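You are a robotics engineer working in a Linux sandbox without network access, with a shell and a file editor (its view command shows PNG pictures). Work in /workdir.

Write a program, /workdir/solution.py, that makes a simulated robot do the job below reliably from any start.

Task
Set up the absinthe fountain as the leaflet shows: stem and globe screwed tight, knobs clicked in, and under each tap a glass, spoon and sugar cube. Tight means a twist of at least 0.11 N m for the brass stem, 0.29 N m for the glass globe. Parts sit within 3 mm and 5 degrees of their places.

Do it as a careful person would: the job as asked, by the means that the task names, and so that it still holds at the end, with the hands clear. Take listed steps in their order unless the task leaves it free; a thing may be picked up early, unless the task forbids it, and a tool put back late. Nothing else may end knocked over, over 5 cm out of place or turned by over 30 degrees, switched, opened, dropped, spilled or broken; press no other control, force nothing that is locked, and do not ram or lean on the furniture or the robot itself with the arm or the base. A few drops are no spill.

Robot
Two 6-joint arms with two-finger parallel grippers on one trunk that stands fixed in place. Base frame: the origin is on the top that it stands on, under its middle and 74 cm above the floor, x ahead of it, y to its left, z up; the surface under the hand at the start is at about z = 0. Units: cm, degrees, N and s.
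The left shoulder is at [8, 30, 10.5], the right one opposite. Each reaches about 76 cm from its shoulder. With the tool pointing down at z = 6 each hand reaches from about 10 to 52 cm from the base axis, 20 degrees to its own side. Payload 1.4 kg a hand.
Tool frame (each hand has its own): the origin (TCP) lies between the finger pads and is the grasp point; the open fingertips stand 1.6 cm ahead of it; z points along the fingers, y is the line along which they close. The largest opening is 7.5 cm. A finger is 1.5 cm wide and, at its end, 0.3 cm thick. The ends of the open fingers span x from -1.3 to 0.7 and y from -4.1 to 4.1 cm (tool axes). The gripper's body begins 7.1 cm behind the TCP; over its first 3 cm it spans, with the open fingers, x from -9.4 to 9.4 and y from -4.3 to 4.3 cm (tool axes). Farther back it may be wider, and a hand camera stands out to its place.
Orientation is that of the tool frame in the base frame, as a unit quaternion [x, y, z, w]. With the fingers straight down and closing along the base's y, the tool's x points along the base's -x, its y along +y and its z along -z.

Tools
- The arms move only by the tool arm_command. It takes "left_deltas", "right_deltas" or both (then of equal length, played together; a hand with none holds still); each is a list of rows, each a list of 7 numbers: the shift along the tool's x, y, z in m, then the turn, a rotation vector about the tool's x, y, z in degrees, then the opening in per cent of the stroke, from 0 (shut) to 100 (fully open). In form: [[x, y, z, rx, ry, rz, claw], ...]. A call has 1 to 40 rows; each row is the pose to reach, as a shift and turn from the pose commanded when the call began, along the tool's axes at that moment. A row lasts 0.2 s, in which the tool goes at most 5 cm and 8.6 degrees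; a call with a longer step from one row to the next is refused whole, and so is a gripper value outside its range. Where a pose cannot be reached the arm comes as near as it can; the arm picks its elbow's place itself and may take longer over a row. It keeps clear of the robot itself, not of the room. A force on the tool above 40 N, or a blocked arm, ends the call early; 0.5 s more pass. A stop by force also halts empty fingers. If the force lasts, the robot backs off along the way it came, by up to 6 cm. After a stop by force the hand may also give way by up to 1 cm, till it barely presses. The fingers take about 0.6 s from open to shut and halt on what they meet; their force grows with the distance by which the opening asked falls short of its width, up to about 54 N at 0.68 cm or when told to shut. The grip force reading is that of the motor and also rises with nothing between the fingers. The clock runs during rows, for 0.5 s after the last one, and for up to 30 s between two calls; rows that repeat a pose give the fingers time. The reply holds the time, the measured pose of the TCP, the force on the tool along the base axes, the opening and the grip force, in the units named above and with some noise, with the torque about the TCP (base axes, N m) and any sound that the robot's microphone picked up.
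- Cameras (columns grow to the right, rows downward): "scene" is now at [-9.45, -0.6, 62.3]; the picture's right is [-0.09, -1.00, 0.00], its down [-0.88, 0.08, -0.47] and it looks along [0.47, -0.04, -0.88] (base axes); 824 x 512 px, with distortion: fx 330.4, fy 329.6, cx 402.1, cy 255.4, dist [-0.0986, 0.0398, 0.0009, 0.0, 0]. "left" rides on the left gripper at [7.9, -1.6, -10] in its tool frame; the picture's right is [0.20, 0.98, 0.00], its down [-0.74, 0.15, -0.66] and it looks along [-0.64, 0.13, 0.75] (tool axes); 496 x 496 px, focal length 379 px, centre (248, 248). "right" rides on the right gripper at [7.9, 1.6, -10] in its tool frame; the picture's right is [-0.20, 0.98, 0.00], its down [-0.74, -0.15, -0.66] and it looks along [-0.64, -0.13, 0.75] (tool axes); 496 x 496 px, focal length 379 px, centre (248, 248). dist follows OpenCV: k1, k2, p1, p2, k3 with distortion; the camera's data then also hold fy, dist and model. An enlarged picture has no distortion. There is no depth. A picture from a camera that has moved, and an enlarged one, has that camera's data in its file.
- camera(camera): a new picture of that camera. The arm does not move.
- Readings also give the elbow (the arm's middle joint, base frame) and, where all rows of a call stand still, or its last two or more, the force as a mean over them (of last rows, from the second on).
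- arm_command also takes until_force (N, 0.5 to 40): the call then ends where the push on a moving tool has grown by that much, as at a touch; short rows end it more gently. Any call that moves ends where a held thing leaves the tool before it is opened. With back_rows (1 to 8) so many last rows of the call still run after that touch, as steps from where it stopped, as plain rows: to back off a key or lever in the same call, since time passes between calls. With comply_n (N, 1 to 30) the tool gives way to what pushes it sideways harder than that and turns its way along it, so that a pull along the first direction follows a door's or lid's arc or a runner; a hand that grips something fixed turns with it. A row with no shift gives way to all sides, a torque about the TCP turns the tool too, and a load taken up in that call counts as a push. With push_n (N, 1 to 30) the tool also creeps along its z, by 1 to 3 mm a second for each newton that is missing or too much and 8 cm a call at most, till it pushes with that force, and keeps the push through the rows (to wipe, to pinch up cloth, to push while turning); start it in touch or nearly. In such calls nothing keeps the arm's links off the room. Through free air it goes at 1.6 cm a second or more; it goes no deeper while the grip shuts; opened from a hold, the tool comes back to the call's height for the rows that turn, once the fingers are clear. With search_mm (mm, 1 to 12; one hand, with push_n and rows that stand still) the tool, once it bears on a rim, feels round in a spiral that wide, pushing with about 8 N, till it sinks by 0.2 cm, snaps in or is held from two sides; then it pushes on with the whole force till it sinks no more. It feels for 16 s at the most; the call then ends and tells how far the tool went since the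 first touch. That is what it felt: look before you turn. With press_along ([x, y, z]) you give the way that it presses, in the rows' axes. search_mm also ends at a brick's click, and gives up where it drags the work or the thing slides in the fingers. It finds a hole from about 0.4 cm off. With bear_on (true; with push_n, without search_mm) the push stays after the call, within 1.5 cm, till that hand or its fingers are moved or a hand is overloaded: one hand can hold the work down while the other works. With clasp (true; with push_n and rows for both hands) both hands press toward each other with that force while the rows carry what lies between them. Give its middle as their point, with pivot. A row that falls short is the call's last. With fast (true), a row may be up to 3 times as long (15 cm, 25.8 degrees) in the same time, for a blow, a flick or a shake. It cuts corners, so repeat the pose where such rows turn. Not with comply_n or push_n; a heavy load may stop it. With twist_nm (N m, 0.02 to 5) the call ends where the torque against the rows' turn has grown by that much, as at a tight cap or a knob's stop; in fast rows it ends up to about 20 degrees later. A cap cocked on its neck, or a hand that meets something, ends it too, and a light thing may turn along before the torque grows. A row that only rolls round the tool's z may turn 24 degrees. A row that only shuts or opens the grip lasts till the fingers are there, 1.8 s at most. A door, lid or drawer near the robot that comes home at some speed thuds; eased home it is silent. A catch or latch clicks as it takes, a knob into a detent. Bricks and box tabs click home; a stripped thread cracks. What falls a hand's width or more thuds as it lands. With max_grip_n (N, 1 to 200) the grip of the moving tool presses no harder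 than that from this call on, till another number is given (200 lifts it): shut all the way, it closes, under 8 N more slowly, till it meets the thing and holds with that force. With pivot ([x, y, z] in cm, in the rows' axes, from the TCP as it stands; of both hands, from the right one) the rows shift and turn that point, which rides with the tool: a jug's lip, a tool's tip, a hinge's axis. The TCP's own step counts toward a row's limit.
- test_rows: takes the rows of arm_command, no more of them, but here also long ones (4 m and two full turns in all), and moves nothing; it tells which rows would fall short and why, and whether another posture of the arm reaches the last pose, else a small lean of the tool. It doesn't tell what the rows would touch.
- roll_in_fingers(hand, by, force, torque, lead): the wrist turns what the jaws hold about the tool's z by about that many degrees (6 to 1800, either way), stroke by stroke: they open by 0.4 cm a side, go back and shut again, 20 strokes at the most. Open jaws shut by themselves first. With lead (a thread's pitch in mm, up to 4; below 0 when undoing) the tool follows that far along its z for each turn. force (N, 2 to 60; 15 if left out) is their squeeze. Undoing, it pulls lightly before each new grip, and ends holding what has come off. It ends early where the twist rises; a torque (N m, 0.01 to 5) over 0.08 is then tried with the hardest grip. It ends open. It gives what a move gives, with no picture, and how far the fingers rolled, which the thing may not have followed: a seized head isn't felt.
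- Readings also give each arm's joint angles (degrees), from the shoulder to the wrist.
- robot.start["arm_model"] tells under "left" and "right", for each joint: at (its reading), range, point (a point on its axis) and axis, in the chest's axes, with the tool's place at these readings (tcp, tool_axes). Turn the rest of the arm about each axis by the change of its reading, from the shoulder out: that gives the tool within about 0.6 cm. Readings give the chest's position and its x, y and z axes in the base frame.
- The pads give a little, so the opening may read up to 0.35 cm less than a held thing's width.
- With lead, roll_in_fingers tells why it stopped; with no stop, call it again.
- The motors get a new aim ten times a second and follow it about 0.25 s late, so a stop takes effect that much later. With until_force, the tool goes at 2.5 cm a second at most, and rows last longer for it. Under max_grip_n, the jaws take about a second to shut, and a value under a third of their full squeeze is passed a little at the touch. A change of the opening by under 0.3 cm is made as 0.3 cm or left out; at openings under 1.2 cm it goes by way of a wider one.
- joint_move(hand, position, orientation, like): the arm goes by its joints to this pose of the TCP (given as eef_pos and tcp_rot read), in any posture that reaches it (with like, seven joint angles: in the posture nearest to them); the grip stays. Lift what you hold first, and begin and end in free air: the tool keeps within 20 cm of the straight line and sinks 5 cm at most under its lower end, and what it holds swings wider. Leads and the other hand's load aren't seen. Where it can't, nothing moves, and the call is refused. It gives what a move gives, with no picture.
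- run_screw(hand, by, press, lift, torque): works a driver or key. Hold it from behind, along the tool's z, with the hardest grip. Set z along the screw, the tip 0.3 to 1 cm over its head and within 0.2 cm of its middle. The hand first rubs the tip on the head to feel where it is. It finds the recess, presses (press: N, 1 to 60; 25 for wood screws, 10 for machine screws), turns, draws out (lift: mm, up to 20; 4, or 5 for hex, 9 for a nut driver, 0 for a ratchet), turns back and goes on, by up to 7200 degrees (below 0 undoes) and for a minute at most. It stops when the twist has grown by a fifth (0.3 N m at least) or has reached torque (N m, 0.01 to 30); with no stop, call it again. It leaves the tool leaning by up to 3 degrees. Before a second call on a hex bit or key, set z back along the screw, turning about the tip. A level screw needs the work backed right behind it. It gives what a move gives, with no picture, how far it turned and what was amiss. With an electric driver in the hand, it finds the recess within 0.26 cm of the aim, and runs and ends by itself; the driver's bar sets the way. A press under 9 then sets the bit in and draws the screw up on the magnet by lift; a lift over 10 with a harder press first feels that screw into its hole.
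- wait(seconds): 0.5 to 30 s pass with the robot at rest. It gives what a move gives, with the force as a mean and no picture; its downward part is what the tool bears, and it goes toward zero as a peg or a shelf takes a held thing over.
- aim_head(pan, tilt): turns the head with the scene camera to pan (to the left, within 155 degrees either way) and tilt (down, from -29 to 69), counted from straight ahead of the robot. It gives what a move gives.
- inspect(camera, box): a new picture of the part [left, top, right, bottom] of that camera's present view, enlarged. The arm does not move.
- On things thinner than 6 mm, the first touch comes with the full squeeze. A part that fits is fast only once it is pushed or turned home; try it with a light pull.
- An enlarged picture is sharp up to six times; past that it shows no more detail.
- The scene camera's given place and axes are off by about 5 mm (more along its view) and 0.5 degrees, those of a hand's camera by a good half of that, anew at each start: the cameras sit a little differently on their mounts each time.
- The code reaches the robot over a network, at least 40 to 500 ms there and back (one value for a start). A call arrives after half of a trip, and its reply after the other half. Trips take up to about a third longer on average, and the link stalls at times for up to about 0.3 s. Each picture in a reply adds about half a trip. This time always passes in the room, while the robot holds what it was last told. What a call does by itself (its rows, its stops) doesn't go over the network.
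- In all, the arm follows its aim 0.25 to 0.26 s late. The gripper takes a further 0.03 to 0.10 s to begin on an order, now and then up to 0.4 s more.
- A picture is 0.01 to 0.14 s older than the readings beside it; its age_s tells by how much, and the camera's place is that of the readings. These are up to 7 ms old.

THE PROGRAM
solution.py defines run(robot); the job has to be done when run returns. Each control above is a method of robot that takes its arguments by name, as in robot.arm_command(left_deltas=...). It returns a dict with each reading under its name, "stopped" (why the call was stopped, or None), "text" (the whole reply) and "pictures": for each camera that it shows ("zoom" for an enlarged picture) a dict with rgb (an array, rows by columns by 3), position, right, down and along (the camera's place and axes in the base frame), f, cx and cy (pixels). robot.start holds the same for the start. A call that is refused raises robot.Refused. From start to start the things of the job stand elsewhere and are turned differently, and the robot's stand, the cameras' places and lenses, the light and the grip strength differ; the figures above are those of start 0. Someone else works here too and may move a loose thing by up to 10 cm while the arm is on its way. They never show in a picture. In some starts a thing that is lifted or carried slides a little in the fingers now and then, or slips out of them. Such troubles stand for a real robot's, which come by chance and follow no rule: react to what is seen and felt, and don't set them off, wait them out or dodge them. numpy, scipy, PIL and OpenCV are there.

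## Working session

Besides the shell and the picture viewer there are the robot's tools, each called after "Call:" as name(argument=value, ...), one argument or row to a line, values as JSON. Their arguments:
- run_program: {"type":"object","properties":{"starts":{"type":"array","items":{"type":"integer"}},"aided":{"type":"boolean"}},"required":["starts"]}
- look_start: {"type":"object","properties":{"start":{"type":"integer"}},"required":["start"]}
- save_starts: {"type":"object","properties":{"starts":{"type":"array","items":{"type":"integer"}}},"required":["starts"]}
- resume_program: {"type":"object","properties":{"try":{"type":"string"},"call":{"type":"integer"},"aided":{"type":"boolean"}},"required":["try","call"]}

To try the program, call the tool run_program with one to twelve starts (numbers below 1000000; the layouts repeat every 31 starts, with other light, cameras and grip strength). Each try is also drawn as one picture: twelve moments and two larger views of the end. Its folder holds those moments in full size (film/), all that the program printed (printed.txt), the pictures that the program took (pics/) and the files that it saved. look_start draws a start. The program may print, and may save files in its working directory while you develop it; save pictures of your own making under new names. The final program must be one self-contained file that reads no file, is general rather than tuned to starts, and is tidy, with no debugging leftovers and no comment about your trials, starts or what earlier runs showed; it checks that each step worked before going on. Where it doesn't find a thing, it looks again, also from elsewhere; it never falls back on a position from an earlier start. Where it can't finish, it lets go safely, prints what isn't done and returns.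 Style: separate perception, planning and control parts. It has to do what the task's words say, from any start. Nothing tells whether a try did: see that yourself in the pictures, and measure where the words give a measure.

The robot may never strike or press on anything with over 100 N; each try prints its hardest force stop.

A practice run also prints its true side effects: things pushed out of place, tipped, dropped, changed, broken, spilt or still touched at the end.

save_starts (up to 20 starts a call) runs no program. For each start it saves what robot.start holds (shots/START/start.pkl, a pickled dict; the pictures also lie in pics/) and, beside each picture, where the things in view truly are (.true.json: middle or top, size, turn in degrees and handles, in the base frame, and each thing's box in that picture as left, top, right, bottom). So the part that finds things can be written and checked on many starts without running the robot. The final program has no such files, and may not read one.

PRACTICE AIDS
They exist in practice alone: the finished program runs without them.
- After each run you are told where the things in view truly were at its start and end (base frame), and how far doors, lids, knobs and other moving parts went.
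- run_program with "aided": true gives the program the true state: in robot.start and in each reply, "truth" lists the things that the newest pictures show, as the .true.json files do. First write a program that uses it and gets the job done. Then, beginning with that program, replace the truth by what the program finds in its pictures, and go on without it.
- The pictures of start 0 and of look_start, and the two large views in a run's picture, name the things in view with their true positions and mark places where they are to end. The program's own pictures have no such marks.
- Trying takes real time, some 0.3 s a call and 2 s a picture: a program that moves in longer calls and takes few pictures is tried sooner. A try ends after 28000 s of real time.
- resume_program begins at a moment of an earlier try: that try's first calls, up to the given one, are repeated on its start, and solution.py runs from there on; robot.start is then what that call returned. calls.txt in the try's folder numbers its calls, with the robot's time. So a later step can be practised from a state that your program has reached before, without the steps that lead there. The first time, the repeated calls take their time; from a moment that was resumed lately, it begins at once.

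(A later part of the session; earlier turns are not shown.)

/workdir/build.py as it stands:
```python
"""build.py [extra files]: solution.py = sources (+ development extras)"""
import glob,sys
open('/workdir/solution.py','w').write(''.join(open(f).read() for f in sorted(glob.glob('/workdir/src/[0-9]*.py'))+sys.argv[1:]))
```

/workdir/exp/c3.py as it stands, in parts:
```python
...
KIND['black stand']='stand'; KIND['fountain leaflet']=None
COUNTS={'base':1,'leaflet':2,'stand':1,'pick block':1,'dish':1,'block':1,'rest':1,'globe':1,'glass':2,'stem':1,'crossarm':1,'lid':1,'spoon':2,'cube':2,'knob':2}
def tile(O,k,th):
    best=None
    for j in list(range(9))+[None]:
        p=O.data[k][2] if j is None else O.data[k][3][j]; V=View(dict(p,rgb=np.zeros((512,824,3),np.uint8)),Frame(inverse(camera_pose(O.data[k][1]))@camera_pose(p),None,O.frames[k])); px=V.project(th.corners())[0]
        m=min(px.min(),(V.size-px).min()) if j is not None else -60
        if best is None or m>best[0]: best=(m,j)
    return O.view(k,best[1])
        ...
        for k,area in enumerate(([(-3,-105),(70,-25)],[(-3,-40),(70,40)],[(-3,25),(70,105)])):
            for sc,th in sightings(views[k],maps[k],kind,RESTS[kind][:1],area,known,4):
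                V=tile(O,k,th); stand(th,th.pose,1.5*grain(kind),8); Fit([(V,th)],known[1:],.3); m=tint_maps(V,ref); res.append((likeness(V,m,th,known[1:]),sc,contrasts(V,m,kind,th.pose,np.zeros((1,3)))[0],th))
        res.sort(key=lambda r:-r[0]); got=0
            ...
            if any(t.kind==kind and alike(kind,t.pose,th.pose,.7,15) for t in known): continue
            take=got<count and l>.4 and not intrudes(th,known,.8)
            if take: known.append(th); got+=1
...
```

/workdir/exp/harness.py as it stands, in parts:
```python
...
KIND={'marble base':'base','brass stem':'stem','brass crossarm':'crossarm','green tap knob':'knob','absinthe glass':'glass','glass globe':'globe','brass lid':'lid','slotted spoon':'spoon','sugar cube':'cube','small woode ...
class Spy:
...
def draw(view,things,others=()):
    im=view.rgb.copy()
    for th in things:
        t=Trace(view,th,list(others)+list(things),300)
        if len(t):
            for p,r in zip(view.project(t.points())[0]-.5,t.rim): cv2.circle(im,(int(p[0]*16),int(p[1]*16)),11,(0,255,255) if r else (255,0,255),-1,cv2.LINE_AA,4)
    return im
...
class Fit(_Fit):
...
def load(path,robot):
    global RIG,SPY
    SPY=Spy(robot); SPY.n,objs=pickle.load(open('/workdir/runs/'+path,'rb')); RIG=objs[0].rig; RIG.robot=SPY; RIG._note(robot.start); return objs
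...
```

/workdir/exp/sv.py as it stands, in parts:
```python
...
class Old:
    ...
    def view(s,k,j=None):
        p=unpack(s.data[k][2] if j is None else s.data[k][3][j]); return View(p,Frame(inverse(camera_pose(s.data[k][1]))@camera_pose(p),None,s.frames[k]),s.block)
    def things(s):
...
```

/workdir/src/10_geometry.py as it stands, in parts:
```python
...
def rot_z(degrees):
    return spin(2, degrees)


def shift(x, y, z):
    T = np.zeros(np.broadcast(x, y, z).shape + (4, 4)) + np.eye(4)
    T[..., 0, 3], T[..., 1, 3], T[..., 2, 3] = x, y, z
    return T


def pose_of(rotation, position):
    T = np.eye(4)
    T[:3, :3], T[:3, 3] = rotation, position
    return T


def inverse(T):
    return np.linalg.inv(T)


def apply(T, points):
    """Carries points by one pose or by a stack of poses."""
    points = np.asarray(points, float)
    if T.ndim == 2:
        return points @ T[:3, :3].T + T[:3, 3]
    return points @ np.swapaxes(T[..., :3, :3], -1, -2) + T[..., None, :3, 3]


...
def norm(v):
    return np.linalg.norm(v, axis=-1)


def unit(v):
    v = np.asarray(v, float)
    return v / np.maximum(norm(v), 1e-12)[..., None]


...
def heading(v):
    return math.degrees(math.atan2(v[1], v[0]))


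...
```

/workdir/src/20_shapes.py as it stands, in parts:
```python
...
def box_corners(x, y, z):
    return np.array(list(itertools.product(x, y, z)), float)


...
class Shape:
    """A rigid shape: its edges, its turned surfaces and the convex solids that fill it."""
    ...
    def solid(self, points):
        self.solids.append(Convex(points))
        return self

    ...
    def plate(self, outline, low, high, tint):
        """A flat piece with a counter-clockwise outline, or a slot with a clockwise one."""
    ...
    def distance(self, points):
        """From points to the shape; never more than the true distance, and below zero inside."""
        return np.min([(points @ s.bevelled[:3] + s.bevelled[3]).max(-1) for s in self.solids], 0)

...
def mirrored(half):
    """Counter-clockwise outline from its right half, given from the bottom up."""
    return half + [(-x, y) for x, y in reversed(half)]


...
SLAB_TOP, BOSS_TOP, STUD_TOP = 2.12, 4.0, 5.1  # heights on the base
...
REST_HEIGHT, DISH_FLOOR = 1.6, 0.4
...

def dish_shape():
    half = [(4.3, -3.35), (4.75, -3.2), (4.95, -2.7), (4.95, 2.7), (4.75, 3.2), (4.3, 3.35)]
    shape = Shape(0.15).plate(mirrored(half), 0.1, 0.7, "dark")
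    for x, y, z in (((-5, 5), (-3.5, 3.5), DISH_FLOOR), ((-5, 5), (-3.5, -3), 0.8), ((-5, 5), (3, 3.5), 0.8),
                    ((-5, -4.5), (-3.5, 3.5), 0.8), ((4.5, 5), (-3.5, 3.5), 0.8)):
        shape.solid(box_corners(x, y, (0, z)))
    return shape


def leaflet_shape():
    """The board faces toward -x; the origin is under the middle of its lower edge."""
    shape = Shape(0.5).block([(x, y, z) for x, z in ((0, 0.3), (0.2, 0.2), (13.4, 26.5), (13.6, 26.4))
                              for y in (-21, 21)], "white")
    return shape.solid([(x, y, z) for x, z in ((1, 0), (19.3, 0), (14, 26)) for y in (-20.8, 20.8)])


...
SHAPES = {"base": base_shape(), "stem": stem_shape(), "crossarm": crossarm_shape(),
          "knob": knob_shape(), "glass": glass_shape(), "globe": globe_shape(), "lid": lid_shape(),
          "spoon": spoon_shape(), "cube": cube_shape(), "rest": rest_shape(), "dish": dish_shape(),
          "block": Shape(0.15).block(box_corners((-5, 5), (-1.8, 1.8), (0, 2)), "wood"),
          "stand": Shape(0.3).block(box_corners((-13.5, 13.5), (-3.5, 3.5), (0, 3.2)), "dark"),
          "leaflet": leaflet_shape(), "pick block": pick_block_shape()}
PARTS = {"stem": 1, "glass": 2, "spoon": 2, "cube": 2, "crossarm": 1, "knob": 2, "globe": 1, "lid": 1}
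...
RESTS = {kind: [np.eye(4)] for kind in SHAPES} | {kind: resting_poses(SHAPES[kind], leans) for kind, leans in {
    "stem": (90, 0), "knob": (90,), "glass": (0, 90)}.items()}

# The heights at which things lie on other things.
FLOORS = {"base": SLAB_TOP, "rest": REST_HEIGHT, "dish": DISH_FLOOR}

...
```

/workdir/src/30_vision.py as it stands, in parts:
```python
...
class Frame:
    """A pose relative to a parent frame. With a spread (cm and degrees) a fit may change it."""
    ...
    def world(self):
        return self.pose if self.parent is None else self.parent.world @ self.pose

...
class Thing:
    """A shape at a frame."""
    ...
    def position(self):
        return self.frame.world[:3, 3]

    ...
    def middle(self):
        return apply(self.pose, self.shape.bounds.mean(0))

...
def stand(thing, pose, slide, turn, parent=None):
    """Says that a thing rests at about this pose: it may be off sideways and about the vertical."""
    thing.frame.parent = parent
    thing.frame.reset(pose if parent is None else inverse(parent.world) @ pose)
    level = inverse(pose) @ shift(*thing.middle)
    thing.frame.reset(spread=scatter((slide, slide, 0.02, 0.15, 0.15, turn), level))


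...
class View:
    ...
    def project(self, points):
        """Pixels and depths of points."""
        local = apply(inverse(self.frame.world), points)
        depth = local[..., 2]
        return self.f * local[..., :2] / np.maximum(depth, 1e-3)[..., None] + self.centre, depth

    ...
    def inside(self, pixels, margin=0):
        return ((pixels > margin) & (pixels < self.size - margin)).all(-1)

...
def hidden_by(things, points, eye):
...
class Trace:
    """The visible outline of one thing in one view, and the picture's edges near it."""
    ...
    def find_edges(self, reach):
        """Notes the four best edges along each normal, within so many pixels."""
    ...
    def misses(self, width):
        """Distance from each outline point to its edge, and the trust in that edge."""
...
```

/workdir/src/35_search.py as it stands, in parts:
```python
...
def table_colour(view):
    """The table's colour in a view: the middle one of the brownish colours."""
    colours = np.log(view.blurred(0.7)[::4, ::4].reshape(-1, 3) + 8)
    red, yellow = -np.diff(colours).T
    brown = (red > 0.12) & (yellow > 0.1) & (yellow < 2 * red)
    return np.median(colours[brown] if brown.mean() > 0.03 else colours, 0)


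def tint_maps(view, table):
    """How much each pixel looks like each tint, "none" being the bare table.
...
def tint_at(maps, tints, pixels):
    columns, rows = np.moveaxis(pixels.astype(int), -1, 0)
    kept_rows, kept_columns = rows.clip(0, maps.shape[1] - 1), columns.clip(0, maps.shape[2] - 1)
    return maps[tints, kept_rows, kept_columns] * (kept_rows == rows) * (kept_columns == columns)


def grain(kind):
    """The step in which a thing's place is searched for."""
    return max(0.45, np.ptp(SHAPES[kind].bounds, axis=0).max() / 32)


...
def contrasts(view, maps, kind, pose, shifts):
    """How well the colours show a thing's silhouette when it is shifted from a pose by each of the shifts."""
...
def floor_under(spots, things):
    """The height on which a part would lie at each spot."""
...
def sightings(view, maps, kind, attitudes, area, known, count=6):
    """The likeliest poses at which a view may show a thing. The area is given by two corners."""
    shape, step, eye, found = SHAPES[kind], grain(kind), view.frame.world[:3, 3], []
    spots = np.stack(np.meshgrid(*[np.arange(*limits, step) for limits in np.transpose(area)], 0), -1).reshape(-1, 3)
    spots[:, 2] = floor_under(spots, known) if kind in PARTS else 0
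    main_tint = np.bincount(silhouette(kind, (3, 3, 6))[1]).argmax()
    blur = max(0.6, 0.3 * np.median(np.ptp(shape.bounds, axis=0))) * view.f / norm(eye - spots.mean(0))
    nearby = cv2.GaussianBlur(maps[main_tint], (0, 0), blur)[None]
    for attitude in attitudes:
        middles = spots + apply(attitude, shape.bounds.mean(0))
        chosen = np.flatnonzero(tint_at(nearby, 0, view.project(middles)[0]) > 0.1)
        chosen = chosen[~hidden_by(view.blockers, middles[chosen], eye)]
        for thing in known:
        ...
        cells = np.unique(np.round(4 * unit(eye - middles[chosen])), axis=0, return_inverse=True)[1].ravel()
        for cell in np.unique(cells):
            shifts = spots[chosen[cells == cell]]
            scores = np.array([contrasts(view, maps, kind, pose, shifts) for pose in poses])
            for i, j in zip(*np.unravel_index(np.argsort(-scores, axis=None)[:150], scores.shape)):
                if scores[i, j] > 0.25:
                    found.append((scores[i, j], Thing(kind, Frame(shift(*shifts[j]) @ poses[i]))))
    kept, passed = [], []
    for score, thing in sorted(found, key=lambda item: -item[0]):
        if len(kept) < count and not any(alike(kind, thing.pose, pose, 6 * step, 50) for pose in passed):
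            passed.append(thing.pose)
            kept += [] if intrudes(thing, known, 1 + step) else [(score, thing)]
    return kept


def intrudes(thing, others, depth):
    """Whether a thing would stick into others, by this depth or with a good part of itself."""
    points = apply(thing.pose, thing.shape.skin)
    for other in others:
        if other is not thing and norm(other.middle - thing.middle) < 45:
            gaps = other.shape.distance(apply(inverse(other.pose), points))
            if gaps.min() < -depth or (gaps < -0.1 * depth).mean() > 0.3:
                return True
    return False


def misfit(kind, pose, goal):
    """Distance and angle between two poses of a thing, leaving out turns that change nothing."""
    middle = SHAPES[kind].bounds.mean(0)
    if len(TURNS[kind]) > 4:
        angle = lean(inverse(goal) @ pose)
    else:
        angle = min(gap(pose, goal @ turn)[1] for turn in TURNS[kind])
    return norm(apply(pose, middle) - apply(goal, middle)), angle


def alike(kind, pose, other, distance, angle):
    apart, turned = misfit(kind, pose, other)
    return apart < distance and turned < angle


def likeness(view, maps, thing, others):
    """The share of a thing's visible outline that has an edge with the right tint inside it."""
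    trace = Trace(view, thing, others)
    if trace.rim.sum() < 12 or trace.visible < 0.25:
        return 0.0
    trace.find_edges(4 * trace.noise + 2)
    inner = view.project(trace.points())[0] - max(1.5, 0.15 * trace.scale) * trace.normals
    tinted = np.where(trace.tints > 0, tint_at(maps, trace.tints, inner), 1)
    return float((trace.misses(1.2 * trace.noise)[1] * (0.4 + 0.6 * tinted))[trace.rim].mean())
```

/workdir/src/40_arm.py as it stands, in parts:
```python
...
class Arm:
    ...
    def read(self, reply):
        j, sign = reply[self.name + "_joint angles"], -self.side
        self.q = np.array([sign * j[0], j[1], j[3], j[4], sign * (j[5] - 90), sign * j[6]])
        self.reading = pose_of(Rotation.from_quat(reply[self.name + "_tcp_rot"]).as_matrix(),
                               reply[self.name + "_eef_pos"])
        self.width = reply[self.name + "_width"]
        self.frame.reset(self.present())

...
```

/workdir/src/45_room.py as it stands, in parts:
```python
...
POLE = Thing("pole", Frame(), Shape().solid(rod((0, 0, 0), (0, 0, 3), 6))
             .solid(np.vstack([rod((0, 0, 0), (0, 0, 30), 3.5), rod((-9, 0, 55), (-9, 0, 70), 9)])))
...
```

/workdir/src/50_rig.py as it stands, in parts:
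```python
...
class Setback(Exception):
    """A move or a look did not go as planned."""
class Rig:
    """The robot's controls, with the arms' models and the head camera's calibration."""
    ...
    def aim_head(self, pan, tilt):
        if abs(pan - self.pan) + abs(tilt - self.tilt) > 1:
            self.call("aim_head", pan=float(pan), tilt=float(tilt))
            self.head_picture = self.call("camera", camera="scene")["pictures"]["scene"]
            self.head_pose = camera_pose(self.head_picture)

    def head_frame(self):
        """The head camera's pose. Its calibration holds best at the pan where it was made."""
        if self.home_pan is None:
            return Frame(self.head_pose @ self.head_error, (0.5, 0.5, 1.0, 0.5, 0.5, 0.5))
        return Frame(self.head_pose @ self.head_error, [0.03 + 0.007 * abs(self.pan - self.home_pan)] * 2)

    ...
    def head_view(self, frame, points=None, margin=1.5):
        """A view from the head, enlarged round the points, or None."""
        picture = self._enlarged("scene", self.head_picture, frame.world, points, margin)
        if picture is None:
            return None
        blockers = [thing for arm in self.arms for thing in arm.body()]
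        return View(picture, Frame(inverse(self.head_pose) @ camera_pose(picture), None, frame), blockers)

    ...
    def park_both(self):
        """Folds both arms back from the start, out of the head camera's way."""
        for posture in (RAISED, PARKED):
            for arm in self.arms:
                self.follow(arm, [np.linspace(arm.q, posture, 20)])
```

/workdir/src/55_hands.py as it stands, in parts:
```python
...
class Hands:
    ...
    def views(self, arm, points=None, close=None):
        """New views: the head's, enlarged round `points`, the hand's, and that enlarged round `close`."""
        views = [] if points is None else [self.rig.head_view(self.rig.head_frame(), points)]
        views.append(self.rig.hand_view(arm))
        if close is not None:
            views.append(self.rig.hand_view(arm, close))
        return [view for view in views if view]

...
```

View /workdir/pics/m1.png

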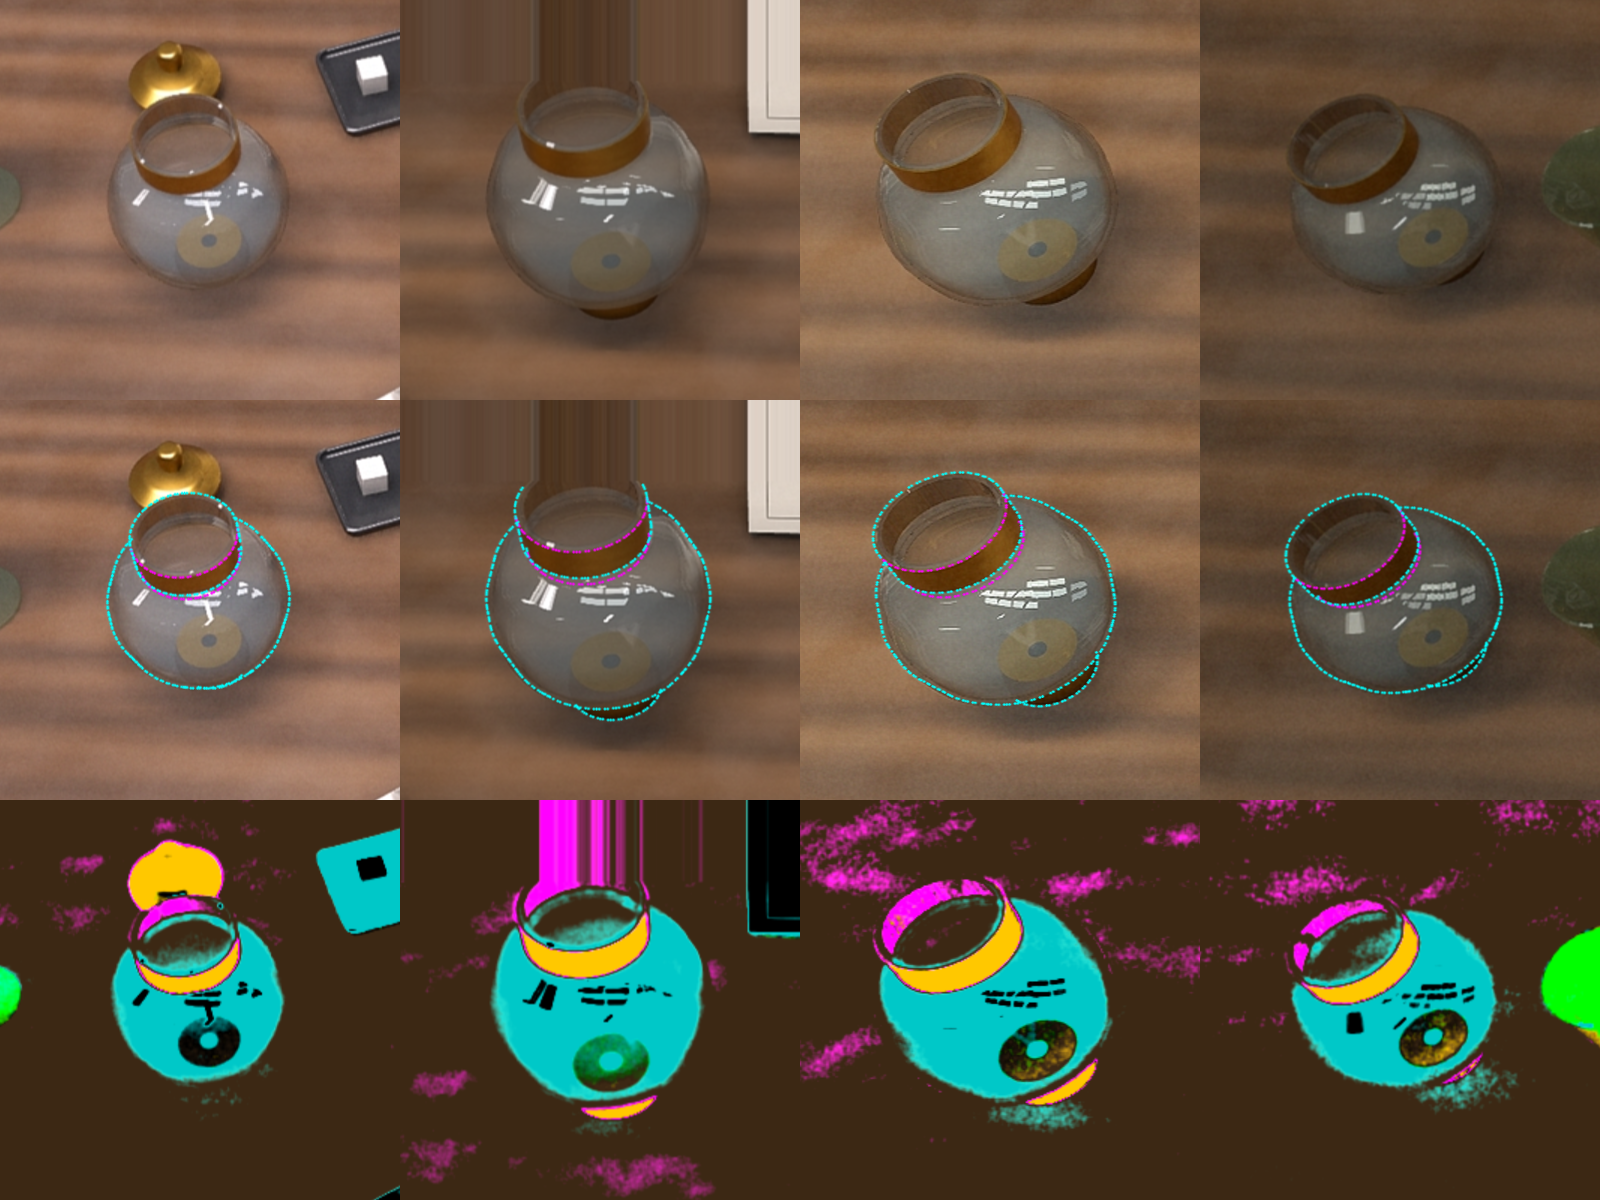

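View /workdir/pics/m2.png

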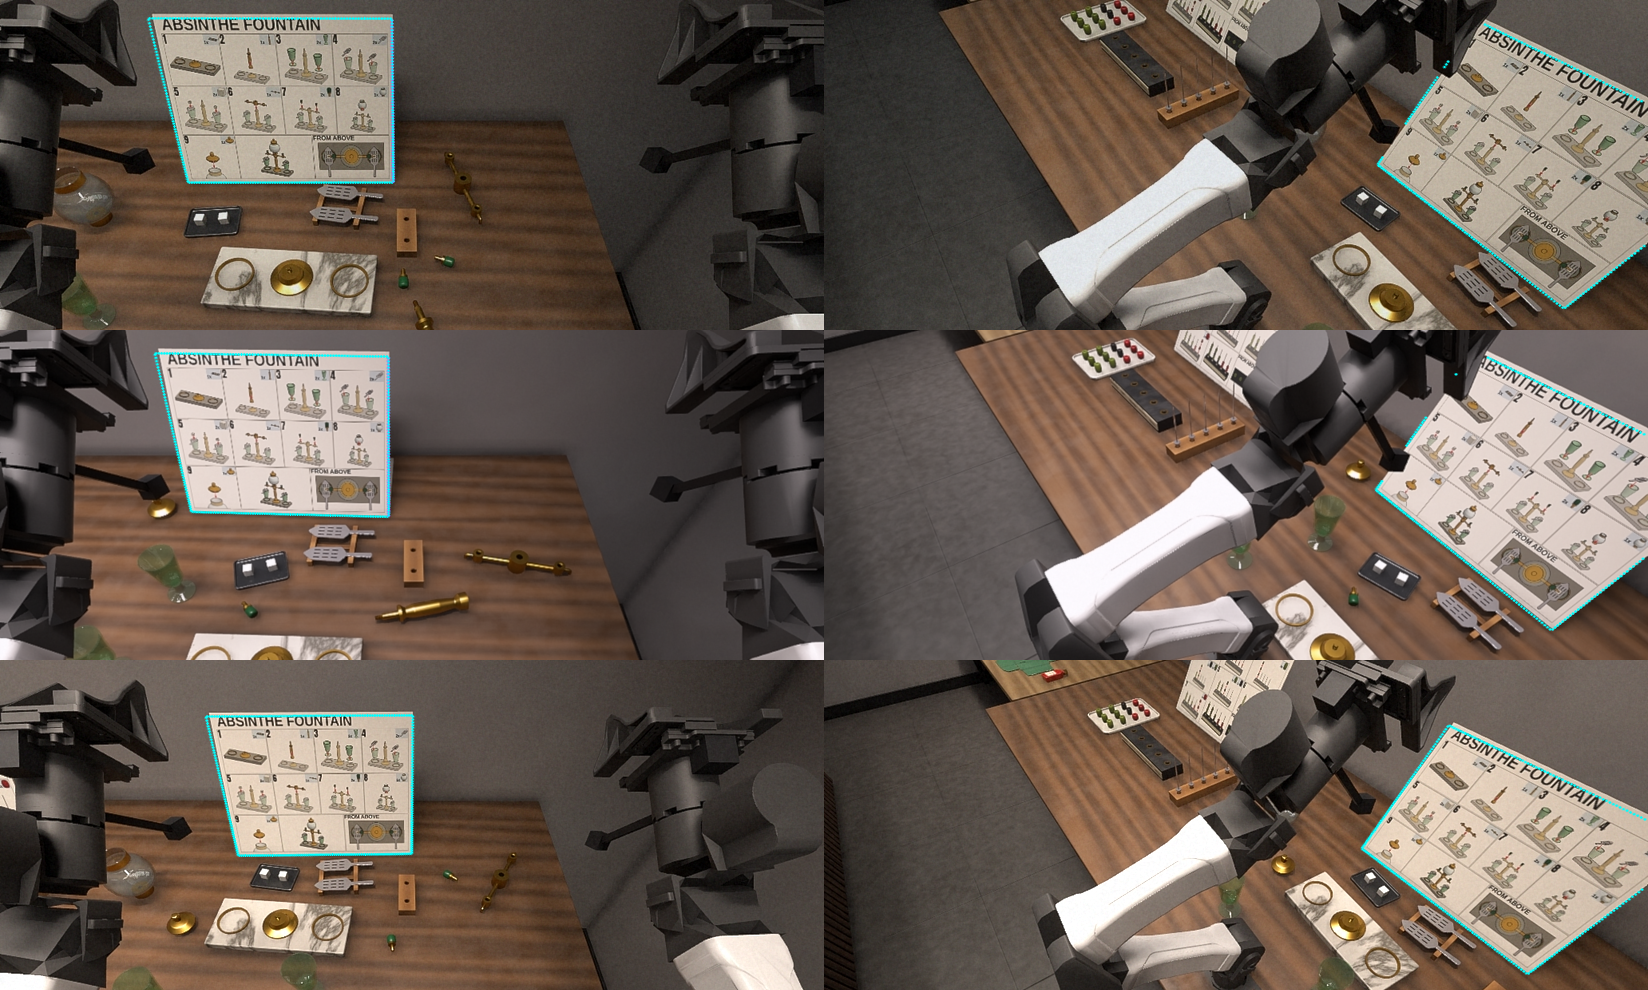

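```bash
cd /workdir; python - <<'E'
p='/workdir/src/20_shapes.py'; s=open(p).read()
s=s.replace("((0, 0.3), (0.2, 0.2), (13.4, 26.5), (13.6, 26.4))","((0, 0.2), (0.2, 0.1), (12.4, 26.5), (12.6, 26.4))")
s=s.replace("((1, 0), (19.3, 0), (14, 26))","((1, 0), (19.3, 0), (13, 26))")
i=s.index('def dish_shape'); j=s.index('def leaflet_shape')
s=s[:i]+'''def dish_shape():
    half = [(4.3, -3.35), (4.75, -3.2), (4.95, -2.7), (4.95, 2.7), (4.75, 3.2), (4.3, 3.35)]
    shape = Shape(0.15).plate(mirrored(half), 0.1, 0.7, "dark")
    shape.solid([(x, y, z) for x, y in mirrored(half) for z in (0.1, DISH_FLOOR)])
    for side in (1, -1):
        shape.solid(box_corners((-4.3, 4.3), (2.9 * side, 3.35 * side), (0.1, 0.7)))
        shape.solid(box_corners((4.5 * side, 4.95 * side), (-2.7, 2.7), (0.1, 0.7)))
    return shape


'''+s[j:]
open(p,'w').write(s)
p='/workdir/src/35_search.py'; s=open(p).read()
i=s.index('def likeness')
s=s[:i]+'''def likeness(view, maps, thing, others):
    """How well a view shows a thing: edges all round its silhouette, with the right tint on the inside."""
    trace, eye = Trace(view, thing, others), view.frame.world[:3, 3]
    if trace.rim.sum() < 12 or trace.visible < 0.4:
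        return 0.0
    trace.find_edges(4 * trace.noise + 2)
    points, step = trace.points(), 0.6 * grain(thing.kind)
    pixels, across = view.project(points)[0], max(1.5, step * trace.scale) * trace.normals
    beside = points + step * trace.normals @ view.frame.world[:3, :2].T
    bare = trace.rim & ~hidden_by([thing], beside + 30 * unit(beside - eye), eye)
    tinted = tint_at(maps, trace.tints, pixels - across) * (1 - 0.7 * tint_at(maps, trace.tints, pixels + 1.6 * across))
    scores = trace.misses(1.2 * trace.noise)[1] * (0.25 + 0.75 * tinted)
    sides = np.argsort(np.arctan2(*(pixels - pixels.mean(0))[bare].T))
    worst = min(scores[bare][side].mean() for side in np.array_split(sides, 5)) if len(sides) > 9 else 0
    return float(scores[bare].mean() * (0.7 + 0.3 * min(1, 2.5 * worst)) * min(1, 0.5 + 0.7 * trace.visible))
'''
s=s.replace('''    return max(0.45, np.ptp(SHAPES[kind].bounds, axis=0).max() / 32)''','''    return 0.8 if kind == "globe" else max(0.45, np.ptp(SHAPES[kind].bounds, axis=0).max() / 32)''')
open(p,'w').write(s)
p='/workdir/exp/c3.py'; s=open(p).read()
s=s.replace("""V=tile(O,k,th); stand""","""stand(th,th.pose,1.5*grain(kind),8); Fit([(views[k],th)],known[1:],.3); w=likeness(views[k],maps[k],th,known[1:])
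                if kind in('leaflet','stand','pick block','block'): res.append((w,sc,w,th)); continue
                V=tile(O,k,th); stand""").replace("contrasts(V,m,kind,th.pose,np.zeros((1,3)))[0]","w")
s=s.replace("'rest':1,","").replace("RESTS[kind][:1],area","[shift(0,0,1.6)] if kind=='spoon' else RESTS[kind][:1],area").replace("l>.4 and","l>.3 and")
open(p,'w').write(s)
E
PYTHONPATH=$PYTHONPATH:exp:. python exp/c3.py 0 10 4
```

```text
layout 0 [117.6   86.77  70.27]
  base       5s | *0.62 0.95 0.68 [0.0 0] | 0.30 0.60 0.31 [ 29. -20.] | 0.29 0.53 0.29 [19. -4.]
  leaflet    3s | *0.40 0.80 0.40 [64. -9.] | 0.40 0.54 0.40 [61. -8.] | *0.31 0.62 0.31 [ 18. -24.] | 0.31 0.57 0.31 [ 71. -24.]
  stand      1s | *0.32 0.41 0.32 [29. 77.] | 0.17 0.38 0.17 [69. 50.] | 0.16 0.36 0.16 [50. 78.]
  pick block 1s | 0.25 0.40 0.25 [ 35. -33.] | 0.20 0.47 0.20 [ 47. -33.] | 0.20 0.37 0.20 [ 44. -33.]
  dish       5s | *0.60 0.78 0.75 [45.  1.] | 0.30 0.40 0.41 [61. 87.] | 0.25 0.43 0.19 [30. 90.]
  block      1s | *0.41 0.48 0.41 [0.1 1] | 0.25 0.42 0.25 [40. 52.] | 0.24 0.29 0.24 [40. 52.]
  globe      2s | 0.22 0.54 0.18 [0.0 0] | 0.11 0.27 0.14 [51. 87.] | 0.11 0.34 0.20 [ 49. -19.]
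  glass      2s | *0.64 0.35 0.49 [0.1 0] | *0.63 0.46 0.48 [0.1 0] | 0.08 0.30 0.21 [ 25. 100.]
  stem       2s | *0.85 0.59 0.83 [0.1 1] | 0.39 0.74 0.57 [ 51. -37.] | 0.29 0.69 0.47 [ 50. -37.]
  crossarm   2s | 0.18 0.37 0.21 [ 54. -36.] | 0.18 0.38 0.21 [ 54. -36.] | 0.18 0.32 0.20 [ 58. -35.]
  lid        2s | *0.50 0.62 0.54 [0.0 0] | 0.19 0.35 0.25 [ 58. -37.] | 0.17 0.35 0.20 [ 48. -37.]
  spoon      8s | *0.87 0.93 0.85 [0.0 0] | *0.87 0.93 0.86 [0.1 0] | 0.26 0.64 0.39 [ 50. -17.] | 0.25 0.62 0.42 [ 45. -15.]
  cube       2s | *0.87 0.95 0.82 [0.1 2] | *0.86 0.89 0.75 [0.1 0] | 0.33 0.68 0.61 [ 38. 102.] | 0.31 0.71 0.54 [ 42. 102.]
  knob       2s | *0.69 0.71 0.56 [0.1 71] | 0.23 0.47 0.00 [ 61. -34.] | 0.00 0.80 0.00 [0.3 65] | 0.00 0.52 0.00 [0.7 15]
layout 10 [88.16 67.28 49.06]
  base       3s | *0.65 0.79 0.46 [0.0 0] | 0.31 0.53 0.36 [59.  7.] | 0.24 0.57 0.21 [33. -7.]
  leaflet    2s | *0.45 0.77 0.45 [63. -0.] | 0.35 0.54 0.35 [58.  1.] | *0.35 0.47 0.35 [65. 91.] | 0.32 0.61 0.32 [ 71. -15.]
  stand      1s | *0.34 0.47 0.34 [29. 87.] | 0.33 0.41 0.33 [29. 84.] | 0.31 0.40 0.31 [29. 78.]
  pick block 1s | 0.24 0.38 0.24 [ 42. -30.] | 0.23 0.38 0.23 [ 42. -30.] | 0.18 0.39 0.18 [ 49. -27.]
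  dish       3s | *0.51 0.66 0.54 [0.0 0] | 0.26 0.47 0.00 [30. 78.] | 0.22 0.46 0.28 [ 30. 102.]
  block      1s | *0.35 0.47 0.35 [0.1 2] | 0.28 0.42 0.28 [1.3 0] | 0.18 0.41 0.18 [ 50. -51.]
  globe      2s | 0.27 0.53 0.17 [0.2 0] | 0.24 0.51 0.13 [0.1 0] | 0.13 0.34 0.21 [42.  8.]
  glass      1s | *0.71 0.70 0.65 [0.0 0] | *0.67 0.32 0.56 [0.1 0]
  stem       2s | *0.85 0.88 0.81 [0.1 1] | 0.35 0.65 0.42 [3.0 179] | 0.27 0.49 0.34 [ 49. -33.]
  crossarm   2s | *0.85 0.95 0.81 [0.0 0] | 0.18 0.35 0.16 [ 39. -30.] | 0.17 0.35 0.22 [ 54. -33.]
  lid        2s | *0.87 0.94 0.83 [0.1 0] | 0.19 0.52 0.35 [33.  2.] | 0.15 0.38 0.27 [ 46. -33.]
  spoon      8s | *0.87 0.94 0.86 [0.1 1] | *0.87 0.95 0.84 [0.1 1] | 0.28 0.56 0.51 [ 51. 101.] | 0.28 0.63 0.43 [51. 93.]
  cube       2s | *0.83 0.94 0.75 [0.1 2] | *0.76 0.89 0.78 [0.1 1] | 0.30 0.68 0.64 [ 36. -10.] | 0.28 0.62 0.49 [35. 15.]
  knob       3s | *0.81 0.49 0.33 [0.1 70] | *0.76 0.57 0.41 [0.1 71] | 0.25 0.37 0.22 [30. 39.] | 0.20 0.33 0.21 [28. 42.]
layout 4 [124.79  93.62  68.87]
  base       4s | *0.41 0.94 0.41 [0.1 0] | 0.26 0.60 0.26 [18. -1.] | 0.26 0.50 0.25 [28. 99.]
  leaflet    2s | *0.49 0.52 0.49 [70. 87.] | 0.45 0.58 0.45 [63. 94.] | *0.39 0.80 0.39 [65. -9.] | 0.31 0.57 0.31 [ 72. -25.]
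  stand      1s | *0.36 0.31 0.36 [29. 77.] | 0.34 0.35 0.34 [29. 73.] | 0.28 0.35 0.28 [29. 84.]
  pick block 0s | 0.26 0.38 0.26 [ 42. -40.] | 0.20 0.39 0.20 [ 47. -33.] | 0.19 0.47 0.19 [ 47. -33.]
  dish       3s | *0.67 0.75 0.63 [37.  1.] | 0.27 0.40 0.23 [39.  3.] | 0.27 0.31 0.00 [30. 74.]
  block      1s | *0.50 0.76 0.50 [0.4 0] | 0.21 0.36 0.21 [ 45. -32.] | 0.10 0.32 0.10 [ 38. -29.]
  globe      1s | *0.42 0.50 0.27 [0.1 0] | 0.13 0.36 0.15 [ 52. -18.] | 0.10 0.35 0.23 [32.  2.]
  glass      1s | *0.69 0.67 0.61 [0.0 0] | *0.65 0.63 0.58 [0.0 0] | 0.07 0.32 0.20 [ 25. 100.] | 0.07 0.29 0.18 [ 30. 100.]
  stem       2s | *0.87 0.54 0.87 [0.4 1] | 0.53 0.71 0.58 [ 20. -33.] | 0.49 0.76 0.50 [2.8 179]
  crossarm   2s | 0.21 0.44 0.22 [ 23. -33.] | 0.18 0.37 0.21 [ 47. -48.] | 0.16 0.39 0.24 [ 25. -35.]
  lid        2s | *0.88 0.94 0.82 [0.0 0] | 0.20 0.53 0.27 [19. -8.] | 0.19 0.30 0.21 [ 47. -50.]
  spoon      8s | *0.85 0.98 0.86 [0.3 0] | *0.84 0.97 0.87 [0.3 0] | 0.24 0.61 0.38 [ 51. -17.] | 0.24 0.60 0.41 [ 45. -17.]
  cube       2s | *0.82 0.87 0.83 [0.1 2] | *0.77 0.93 0.82 [0.1 2] | 0.75 0.55 0.77 [ 56. -29.] | 0.41 0.65 0.42 [11.  3.]
  knob       3s | *0.85 0.85 0.65 [0.4 72] | *0.75 0.70 0.68 [0.2 71] | 0.21 0.48 0.18 [ 45. -49.] | 0.18 0.48 0.20 [ 46. -47.]
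```

```bash
cd /workdir; python - <<'E'
p='/workdir/src/35_search.py'; s=open(p).read()
s=s.replace('''    for score, thing in sorted(found, key=lambda item: -item[0]):
        if len(kept) < count and not any(alike(kind, thing.pose, pose, 6 * step, 50) for pose in passed):
            passed.append(thing.pose)
            kept += [] if intrudes(thing, known, 1 + step) else [(score, thing)]
    return kept
''','''    for _, thing in sorted(found, key=lambda item: -item[0]):
        if len(kept) < count and not any(alike(kind, thing.pose, pose, 6 * step, 50) for pose in passed):
            passed.append(thing.pose)
            kept += [] if intrudes(thing, known, 1 + step) else [thing]
    return kept
''')
i=s.index('def intrudes'); j=s.index('def misfit')
s=s[:i]+'''def intrudes(thing, others, depth):
    """Whether a thing and another would stick into each other, by this depth or with a good part."""
    for other in others:
        for a, b in ((thing, other), (other, thing)) if norm(other.middle - thing.middle) < 45 else ():
            gaps = b.shape.distance(apply(inverse(b.pose) @ a.pose, a.shape.skin))
            if gaps.min() < -depth or (gaps < -0.1 * depth).mean() > 0.3:
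                return True
    return False


'''+s[j:]
s=s.replace('''    """How well a view shows a thing: edges all round its silhouette, with the right tint on the inside."""''','''    """How well a view shows a thing: by its colours, and by edges all round it with the right tint inside."""''')
s=s.replace('''    worst = min(scores[bare][side].mean() for side in np.array_split(sides, 5)) if len(sides) > 9 else 0
    return float(scores[bare].mean() * (0.7 + 0.3 * min(1, 2.5 * worst)) * min(1, 0.5 + 0.7 * trace.visible))
''','''    if len(sides) < 10:
        return 0.0
    worst = min(scores[bare][side].mean() for side in np.array_split(sides, 5))
    edges = scores[bare].mean() * (0.7 + 0.3 * min(1, 2.5 * worst)) * min(1, 0.5 + 0.7 * trace.visible)
    return (edges + contrasts(view, maps, thing.kind, thing.pose, np.zeros((1, 3)))[0]) / 2
''')
s=s.replace("trace.rim.sum() < 12 or trace.visible < 0.4","len(trace) < 12 or trace.visible < 0.4")
s=s.replace("spots[:, 2] = floor_under(spots, known) if kind in PARTS else 0","spots[:, 2] = floor_under(spots, known) if kind in PARTS and kind != \"spoon\" else 0")
open(p,'w').write(s)
p='/workdir/src/20_shapes.py'; s=open(p).read()
s=s.replace('''    "stem": (90, 0), "knob": (90,), "glass": (0, 90)}.items()}
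''','''    "stem": (90, 0), "knob": (90,), "glass": (0, 90)}.items()}
RESTS["spoon"].insert(0, shift(0, 0, REST_HEIGHT))
''')
s=s.replace('''FLOORS = {"base": SLAB_TOP, "rest": REST_HEIGHT, "dish": DISH_FLOOR}''','''FLOORS = {"base": SLAB_TOP, "dish": DISH_FLOOR}''')
open(p,'w').write(s)
E
cat > src/52_scout.py <<'E'


# ------------------------------------------------------------------------------------------------
# Control: looking for things
# ------------------------------------------------------------------------------------------------

REACH = np.array([(-3, -105), (70, 105)])   # two corners of the area that is searched
HEAD_TILT = 55

# Things that are only kept clear of, and how many of each there may be.
FURNITURE = {"leaflet": 2, "stand": 1, "pick block": 1, "dish": 1, "block": 1}

# What is looked for, in this order, and the least likeness that counts.
LEAST = {"base": 0.55, "leaflet": 0.48, "stand": 0.42, "pick block": 0.42, "dish": 0.48, "block": 0.42,
         "globe": 0.33, "glass": 0.42, "stem": 0.58, "crossarm": 0.48, "lid": 0.46, "spoon": 0.6, "cube": 0.62,
         "knob": 0.48}


class Sight:
    """A camera's whole view with its tints, and a way to enlarge parts of it."""

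    def __init__(self, view, enlarge):
        self.view, self.enlarge, self.table = view, enlarge, table_colour(view)
        self.maps, self.enlarged = tint_maps(view, self.table), []

    def closer(self, thing):
        """An enlarged view of a thing, with its tints."""
        corners = thing.corners()
        for view, maps in self.enlarged:
            pixels = view.project(corners)[0]
            if view.inside(pixels, 12).all() and np.ptp(pixels, axis=0).max() > 30:
                return view, maps
        view = self.enlarge(corners) or self.view
        self.enlarged.append((view, tint_maps(view, self.table)))
        return self.enlarged[-1]

    def examine(self, thing, known):
        """Fits a thing that may be here, and tells its likeness. Promising parts are enlarged."""
        least, score = LEAST[thing.kind], 0
        for close in (False, True):
            view, maps = self.closer(thing) if close else (self.view, self.maps)
            stand(thing, thing.pose, 1.5 * grain(thing.kind), 8)
            Fit([(view, thing)], known, 0.25)
            score = likeness(view, maps, thing, known)
            if thing.kind in FURNITURE or contrasts(view, maps, thing.kind, thing.pose, np.zeros((1, 3))) < least - 0.1:
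                break
        return 0 if intrudes(thing, known, 0.8) else score

    def find(self, kind, known, attitudes, area=REACH):
        """The likeliest thing of a kind that is not known yet, and its likeness."""
        best = 0, None
        for thing in sightings(self.view, self.maps, kind, attitudes, area, known + [POLE], 4):
            best = max(best, (self.examine(thing, known), thing), key=lambda item: item[0])
            if best[0] > LEAST[kind] + 0.2:
                break
        return best


class Scout:
    """Keeps the list of the things on the table."""

    def __init__(self, rig):
        self.rig, self.things, self.scores = rig, [], {}
        self.base = None

    def all(self, kind):
        return [thing for thing in self.things if thing.kind == kind]

    def missing(self):
        return [kind for kind, count in PARTS.items() if len(self.all(kind)) < count]

    def pan_to(self, point):
        return float(np.clip(heading(point - [-3, 0, 0]), -75, 75))

    def head_sight(self, pan):
        rig = self.rig
        rig.aim_head(pan, HEAD_TILT)
        frame = Frame(rig.head_frame().pose)
        return Sight(rig.head_view(frame), functools.partial(rig.head_view, frame))

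    def gather(self, sight, kinds):
        """Adds what a sight shows of these kinds. A better match replaces a doubtful one."""
        for kind in kinds:
            count = (PARTS | FURNITURE).get(kind, 1)
            area = np.maximum(REACH, [45, -105]) if kind == "leaflet" else REACH
            for _ in range(count):
                doubtful = [thing for thing in self.all(kind) if self.scores[thing] < LEAST[kind] + 0.15]
                rival = min(doubtful, key=self.scores.get, default=None) if len(self.all(kind)) == count else None
                if len(self.all(kind)) == count and rival is None:
                    break
                score, thing = sight.find(kind, [t for t in self.things if t is not rival], RESTS[kind][:1], area)
                if score < self.scores.get(rival, LEAST[kind]):
                    break
                self.things[:] = [t for t in self.things if t is not rival] + [thing]
                self.scores[thing] = score
        self.add_rest(sight)

    def add_rest(self, sight):
        """The spoons hide most of their rest, so it is fitted from where they lie."""
        spoons = self.all("spoon")
        if len(spoons) == 2 and not self.all("rest"):
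            pose = pose_of(spoons[0].pose[:3, :3], (spoons[0].position + spoons[1].position) / 2)
            rest = Thing("rest", Frame())
            stand(rest, pose @ shift(0, -1, -REST_HEIGHT) @ rot_z(90), 0.4, 3)
            Fit([(sight.closer(rest)[0], rest)], self.things)
            self.things.append(rest)

    def find_base(self):
        """Finds the base, turns the head to it, and calibrates the head's camera by it."""
        for pan in (0, -50, 50):
            if not self.all("base"):
                self.gather(self.head_sight(pan), ["base"])
        if not self.all("base"):
            raise Setback("the base was not found")
        rig, self.base = self.rig, self.all("base")[0]
        rig.aim_head(self.pan_to(self.base.position), HEAD_TILT)
        frame = rig.head_frame()
        stand(self.base, self.base.pose, 3, 3)
        Fit([(rig.head_view(frame, self.base.corners()), self.base)])
        rig.head_error, rig.home_pan = inverse(rig.head_pose) @ frame.pose, rig.pan
        stand(self.base, shift(*self.base.position[:2], 0) @ rot_z(heading(self.base.pose[:3, 0])), 0.01, 0.03)

    def survey(self, kinds):
        """Looks ahead and to both sides of the base."""
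        for side in (0, -45, 45):
            self.gather(self.head_sight(self.pan_to(self.base.position + [0, side, 0])), kinds)
        self.rig.aim_head(self.rig.home_pan, HEAD_TILT)
E
cat > exp/e19.py <<'E'
_examine=Sight.examine
def _ex(s,thing,known):
    r=_examine(s,thing,known); print(f'[{SPY.n}] {thing.kind} {r:.2f}',thing.middle[:2].round(1),file=open('cands.txt','a')); return r
Sight.examine=_ex
def main(robot):
    global RIG,SPY
    SPY=Spy(robot); RIG=Rig(SPY); RIG.park_both(); Fit.quiet=True; S=Scout(RIG); t0=time.time(); S.find_base(); S.survey(list(LEAST)[1:])
    s=int(os.getcwd().split('start')[-1])%31; truth=pickle.load(open(f'/workdir/data/survey{s}.pkl','rb'))[0]; out=[]
    for t in S.things:
        e=min([norm(t.middle-u['centre']) for u in truth if KIND.get(u['name'])==t.kind],default=99)
        out.append(f'{t.kind[:5]} {S.scores.get(t,0):.2f}'+(f' e{e:.1f}' if e<3 else str(t.middle[:2].round())))
    print(SPY.n,'%.0fs'%(time.time()-t0),'MISSING',S.missing(),*out,sep='|')
    ims=[draw(RIG.head_view(Frame(RIG.head_frame().pose)),S.things)]
    cv2.imwrite('found.jpg',np.vstack(ims)[...,::-1]); RIG.robot=None; pickle.dump((S.things,RIG),open('found.pkl','wb'))
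E
python build.py exp/harness.py exp/e19.py
```

```text
(no output)
```

Call:
run_program(
  starts=[0,6,11],
  aided=true,
)

```text
start 0: the program ran to its end; ended at 18 s after 7 calls; force stops 0; side effects: none; picture: runs/039_start0/film.png
truly, at the start (base frame, cm): marble base middle [24.1, -12.0, 2.6], turned 123.0 degrees; brass lid middle [44.0, 15.3, 1.9], turned 40.0 degrees; absinthe glass middle [26.5, 36.5, 5.0], turned -99.0 degrees; slotted spoon middle [43.4, -19.4, 1.7], turned -15.0 degrees; sugar cube middle [44.3, 3.2, 1.2], turned -74.0 degrees; absinthe glass middle [35.3, 25.8, 5.0], turned -146.0 degrees; slotted spoon middle [49.1, -20.9, 1.7], turned -15.0 degrees; sugar cube middle [45.8, -0.9, 1.2], turned -64.0 degrees; brass stem middle [54.3, -35.9, 1.5], turned 14.0 degrees; green tap knob middle [34.2, -41.8, 0.9], turned 171.0 degrees; green tap knob middle [42.7, -7.8, 0.9], turned 90.0 degrees; glass globe middle [31.7, 11.8, 5.6], turned -153.0 degrees; small wooden block middle [40.5, -31.5, 1.0], turned 0.0 degrees; spoon rest middle [46.6, -18.9, 0.8], turned -105.0 degrees; pick block middle [33.5, 51.0, 1.3], turned 0.0 degrees; cocktail pick middle [25.5, 51.0, 6.9], turned 90.0 degrees
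truly, at the end (base frame, cm): marble base middle [24.1, -12.0, 2.6], turned 123.0 degrees; brass crossarm middle [19.5, -43.5, 1.5], turned 134.0 degrees; brass lid middle [44.0, 15.3, 1.9], turned 40.0 degrees; absinthe glass middle [26.5, 36.5, 5.0], turned -99.0 degrees; slotted spoon middle [43.4, -19.4, 1.7], turned -15.0 degrees; sugar cube middle [44.3, 3.2, 1.2], turned -74.0 degrees; absinthe glass middle [35.3, 25.8, 5.0], turned -146.0 degrees; slotted spoon middle [49.1, -20.9, 1.7], turned -15.0 degrees; sugar cube middle [45.8, -0.9, 1.2], turned -64.0 degrees; brass stem middle [54.3, -35.9, 1.5], turned 14.0 degrees; green tap knob middle [34.2, -41.8, 0.9], turned 171.0 degrees; green tap knob middle [42.7, -7.8, 0.9], turned 90.0 degrees; glass globe middle [31.7, 11.8, 5.6], turned -153.0 degrees
  at run 2207
  at main 2221
  at find_base 1816
  at gather 1795
  at find 1757
  at _ex 2217
  at examine 1747
FAILED TypeError('Fit.__init__() takes from 2 to 3 positional arguments but 4 were given')
   [7] checkpoint crash

start 6: the program ran to its end; ended at 17 s after 7 calls; force stops 0; side effects: none; picture: runs/039_start6/film.png
truly, at the start (base frame, cm): marble base middle [29.9, 18.0, 2.6], turned -94.0 degrees; brass crossarm middle [52.6, -12.8, 1.5], turned -164.0 degrees; brass lid middle [29.4, 61.1, 1.9], turned -78.0 degrees; absinthe glass middle [12.2, 17.8, 5.0], turned 169.0 degrees; slotted spoon middle [44.1, 10.3, 1.7], turned -7.0 degrees; sugar cube middle [43.4, 37.4, 1.2], turned -90.0 degrees; absinthe glass middle [23.5, 49.1, 5.0], turned -62.0 degrees; slotted spoon middle [49.8, 9.6, 1.7], turned -7.0 degrees; sugar cube middle [43.8, 33.1, 1.2], turned -80.0 degrees; brass stem middle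 [18.1, -5.4, 1.5], turned 19.0 degrees; green tap knob middle [30.6, -0.9, 0.9], turned -108.0 degrees; green tap knob middle [34.3, -8.1, 0.9], turned -40.0 degrees; sugar dish middle [43.6, 35.2, 0.4], turned -85.0 degrees; spoon rest middle [47.1, 11.3, 0.8], turned -97.0 degrees; fountain leaflet middle [63.6, 22.0, 13.3], turned -90.0 degrees; small wooden block middle [40.5, -1.5, 1.0], turned 0.0 degrees
truly, at the end (base frame, cm): marble base middle [29.9, 18.0, 2.6], turned -94.0 degrees; brass crossarm middle [52.6, -12.8, 1.5], turned -164.0 degrees; brass lid middle [29.4, 61.1, 1.9], turned -78.0 degrees; absinthe glass middle [12.2, 17.8, 5.0], turned 169.0 degrees; slotted spoon middle [44.1, 10.3, 1.7], turned -7.0 degrees; sugar cube middle [43.4, 37.4, 1.2], turned -90.0 degrees; absinthe glass middle [23.5, 49.1, 5.0], turned -62.0 degrees; slotted spoon middle [49.8, 9.6, 1.7], turned -7.0 degrees; sugar cube middle [43.8, 33.1, 1.2], turned -80.0 degrees; brass stem middle [18.1, -5.4, 1.5], turned 19.0 degrees; green tap knob middle [30.6, -0.9, 0.9], turned -108.0 degrees; green tap knob middle [34.3, -8.1, 0.9], turned -40.0 degrees; glass globe middle [44.7, 57.4, 5.6], turned 30.0 degrees
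  at run 2207
  at main 2221
  at find_base 1816
  at gather 1795
  at find 1757
  at _ex 2217
  at examine 1747
FAILED TypeError('Fit.__init__() takes from 2 to 3 positional arguments but 4 were given')
   [7] checkpoint crash

start 11: the program ran to its end; ended at 16 s after 7 calls; force stops 0; side effects: none; picture: runs/039_start11/film.png
truly, at the start (base frame, cm): marble base middle [23.2, -50.1, 2.6], turned 0.0 degrees; brass crossarm middle [12.1, -72.8, 1.5], turned 146.0 degrees; brass lid middle [53.3, -18.5, 1.9], turned 2.0 degrees; absinthe glass middle [28.3, -8.3, 5.0], turned -173.0 degrees; sugar cube middle [41.4, -29.5, 1.2], turned -63.0 degrees; absinthe glass middle [21.3, -34.8, 5.0], turned -119.0 degrees; slotted spoon middle [49.5, -57.5, 1.7], turned 1.0 degrees; sugar cube middle [43.7, -33.2, 1.2], turned -53.0 degrees; brass stem middle [31.9, -65.3, 1.5], turned 175.0 degrees; green tap knob middle [23.8, -90.4, 0.9], turned 73.0 degrees; green tap knob middle [13.8, -61.0, 0.9], turned -143.0 degrees; glass globe middle [26.3, -19.4, 5.6], turned -164.0 degrees; sugar dish middle [42.6, -31.4, 0.4], turned -58.0 degrees; black stand middle [29.5, 35.0, 1.6], turned -90.0 degrees; cocktail pick middle [41.5, 11.0, 6.9], turned 90.0 degrees; cocktail pick middle [37.5, 11.0, 6.9], turned 90.0 degrees
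truly, at the end (base frame, cm): marble base middle [23.2, -50.1, 2.6], turned 0.0 degrees; brass lid middle [53.3, -18.5, 1.9], turned 2.0 degrees; absinthe glass middle [28.3, -8.3, 5.0], turned -173.0 degrees; slotted spoon middle [43.7, -57.6, 1.7], turned 1.0 degrees; sugar cube middle [41.4, -29.5, 1.2], turned -63.0 degrees; absinthe glass middle [21.3, -34.8, 5.0], turned -119.0 degrees; slotted spoon middle [49.5, -57.5, 1.7], turned 1.0 degrees; sugar cube middle [43.7, -33.2, 1.2], turned -53.0 degrees; brass stem middle [31.9, -65.3, 1.5], turned 175.0 degrees; green tap knob middle [13.8, -61.0, 0.9], turned -143.0 degrees; glass globe middle [26.3, -19.4, 5.6], turned -164.0 degrees
  at run 2207
  at main 2221
  at find_base 1816
  at gather 1795
  at find 1757
  at _ex 2217
  at examine 1747
FAILED TypeError('Fit.__init__() takes from 2 to 3 positional arguments but 4 were given')
   [7] checkpoint crash
```

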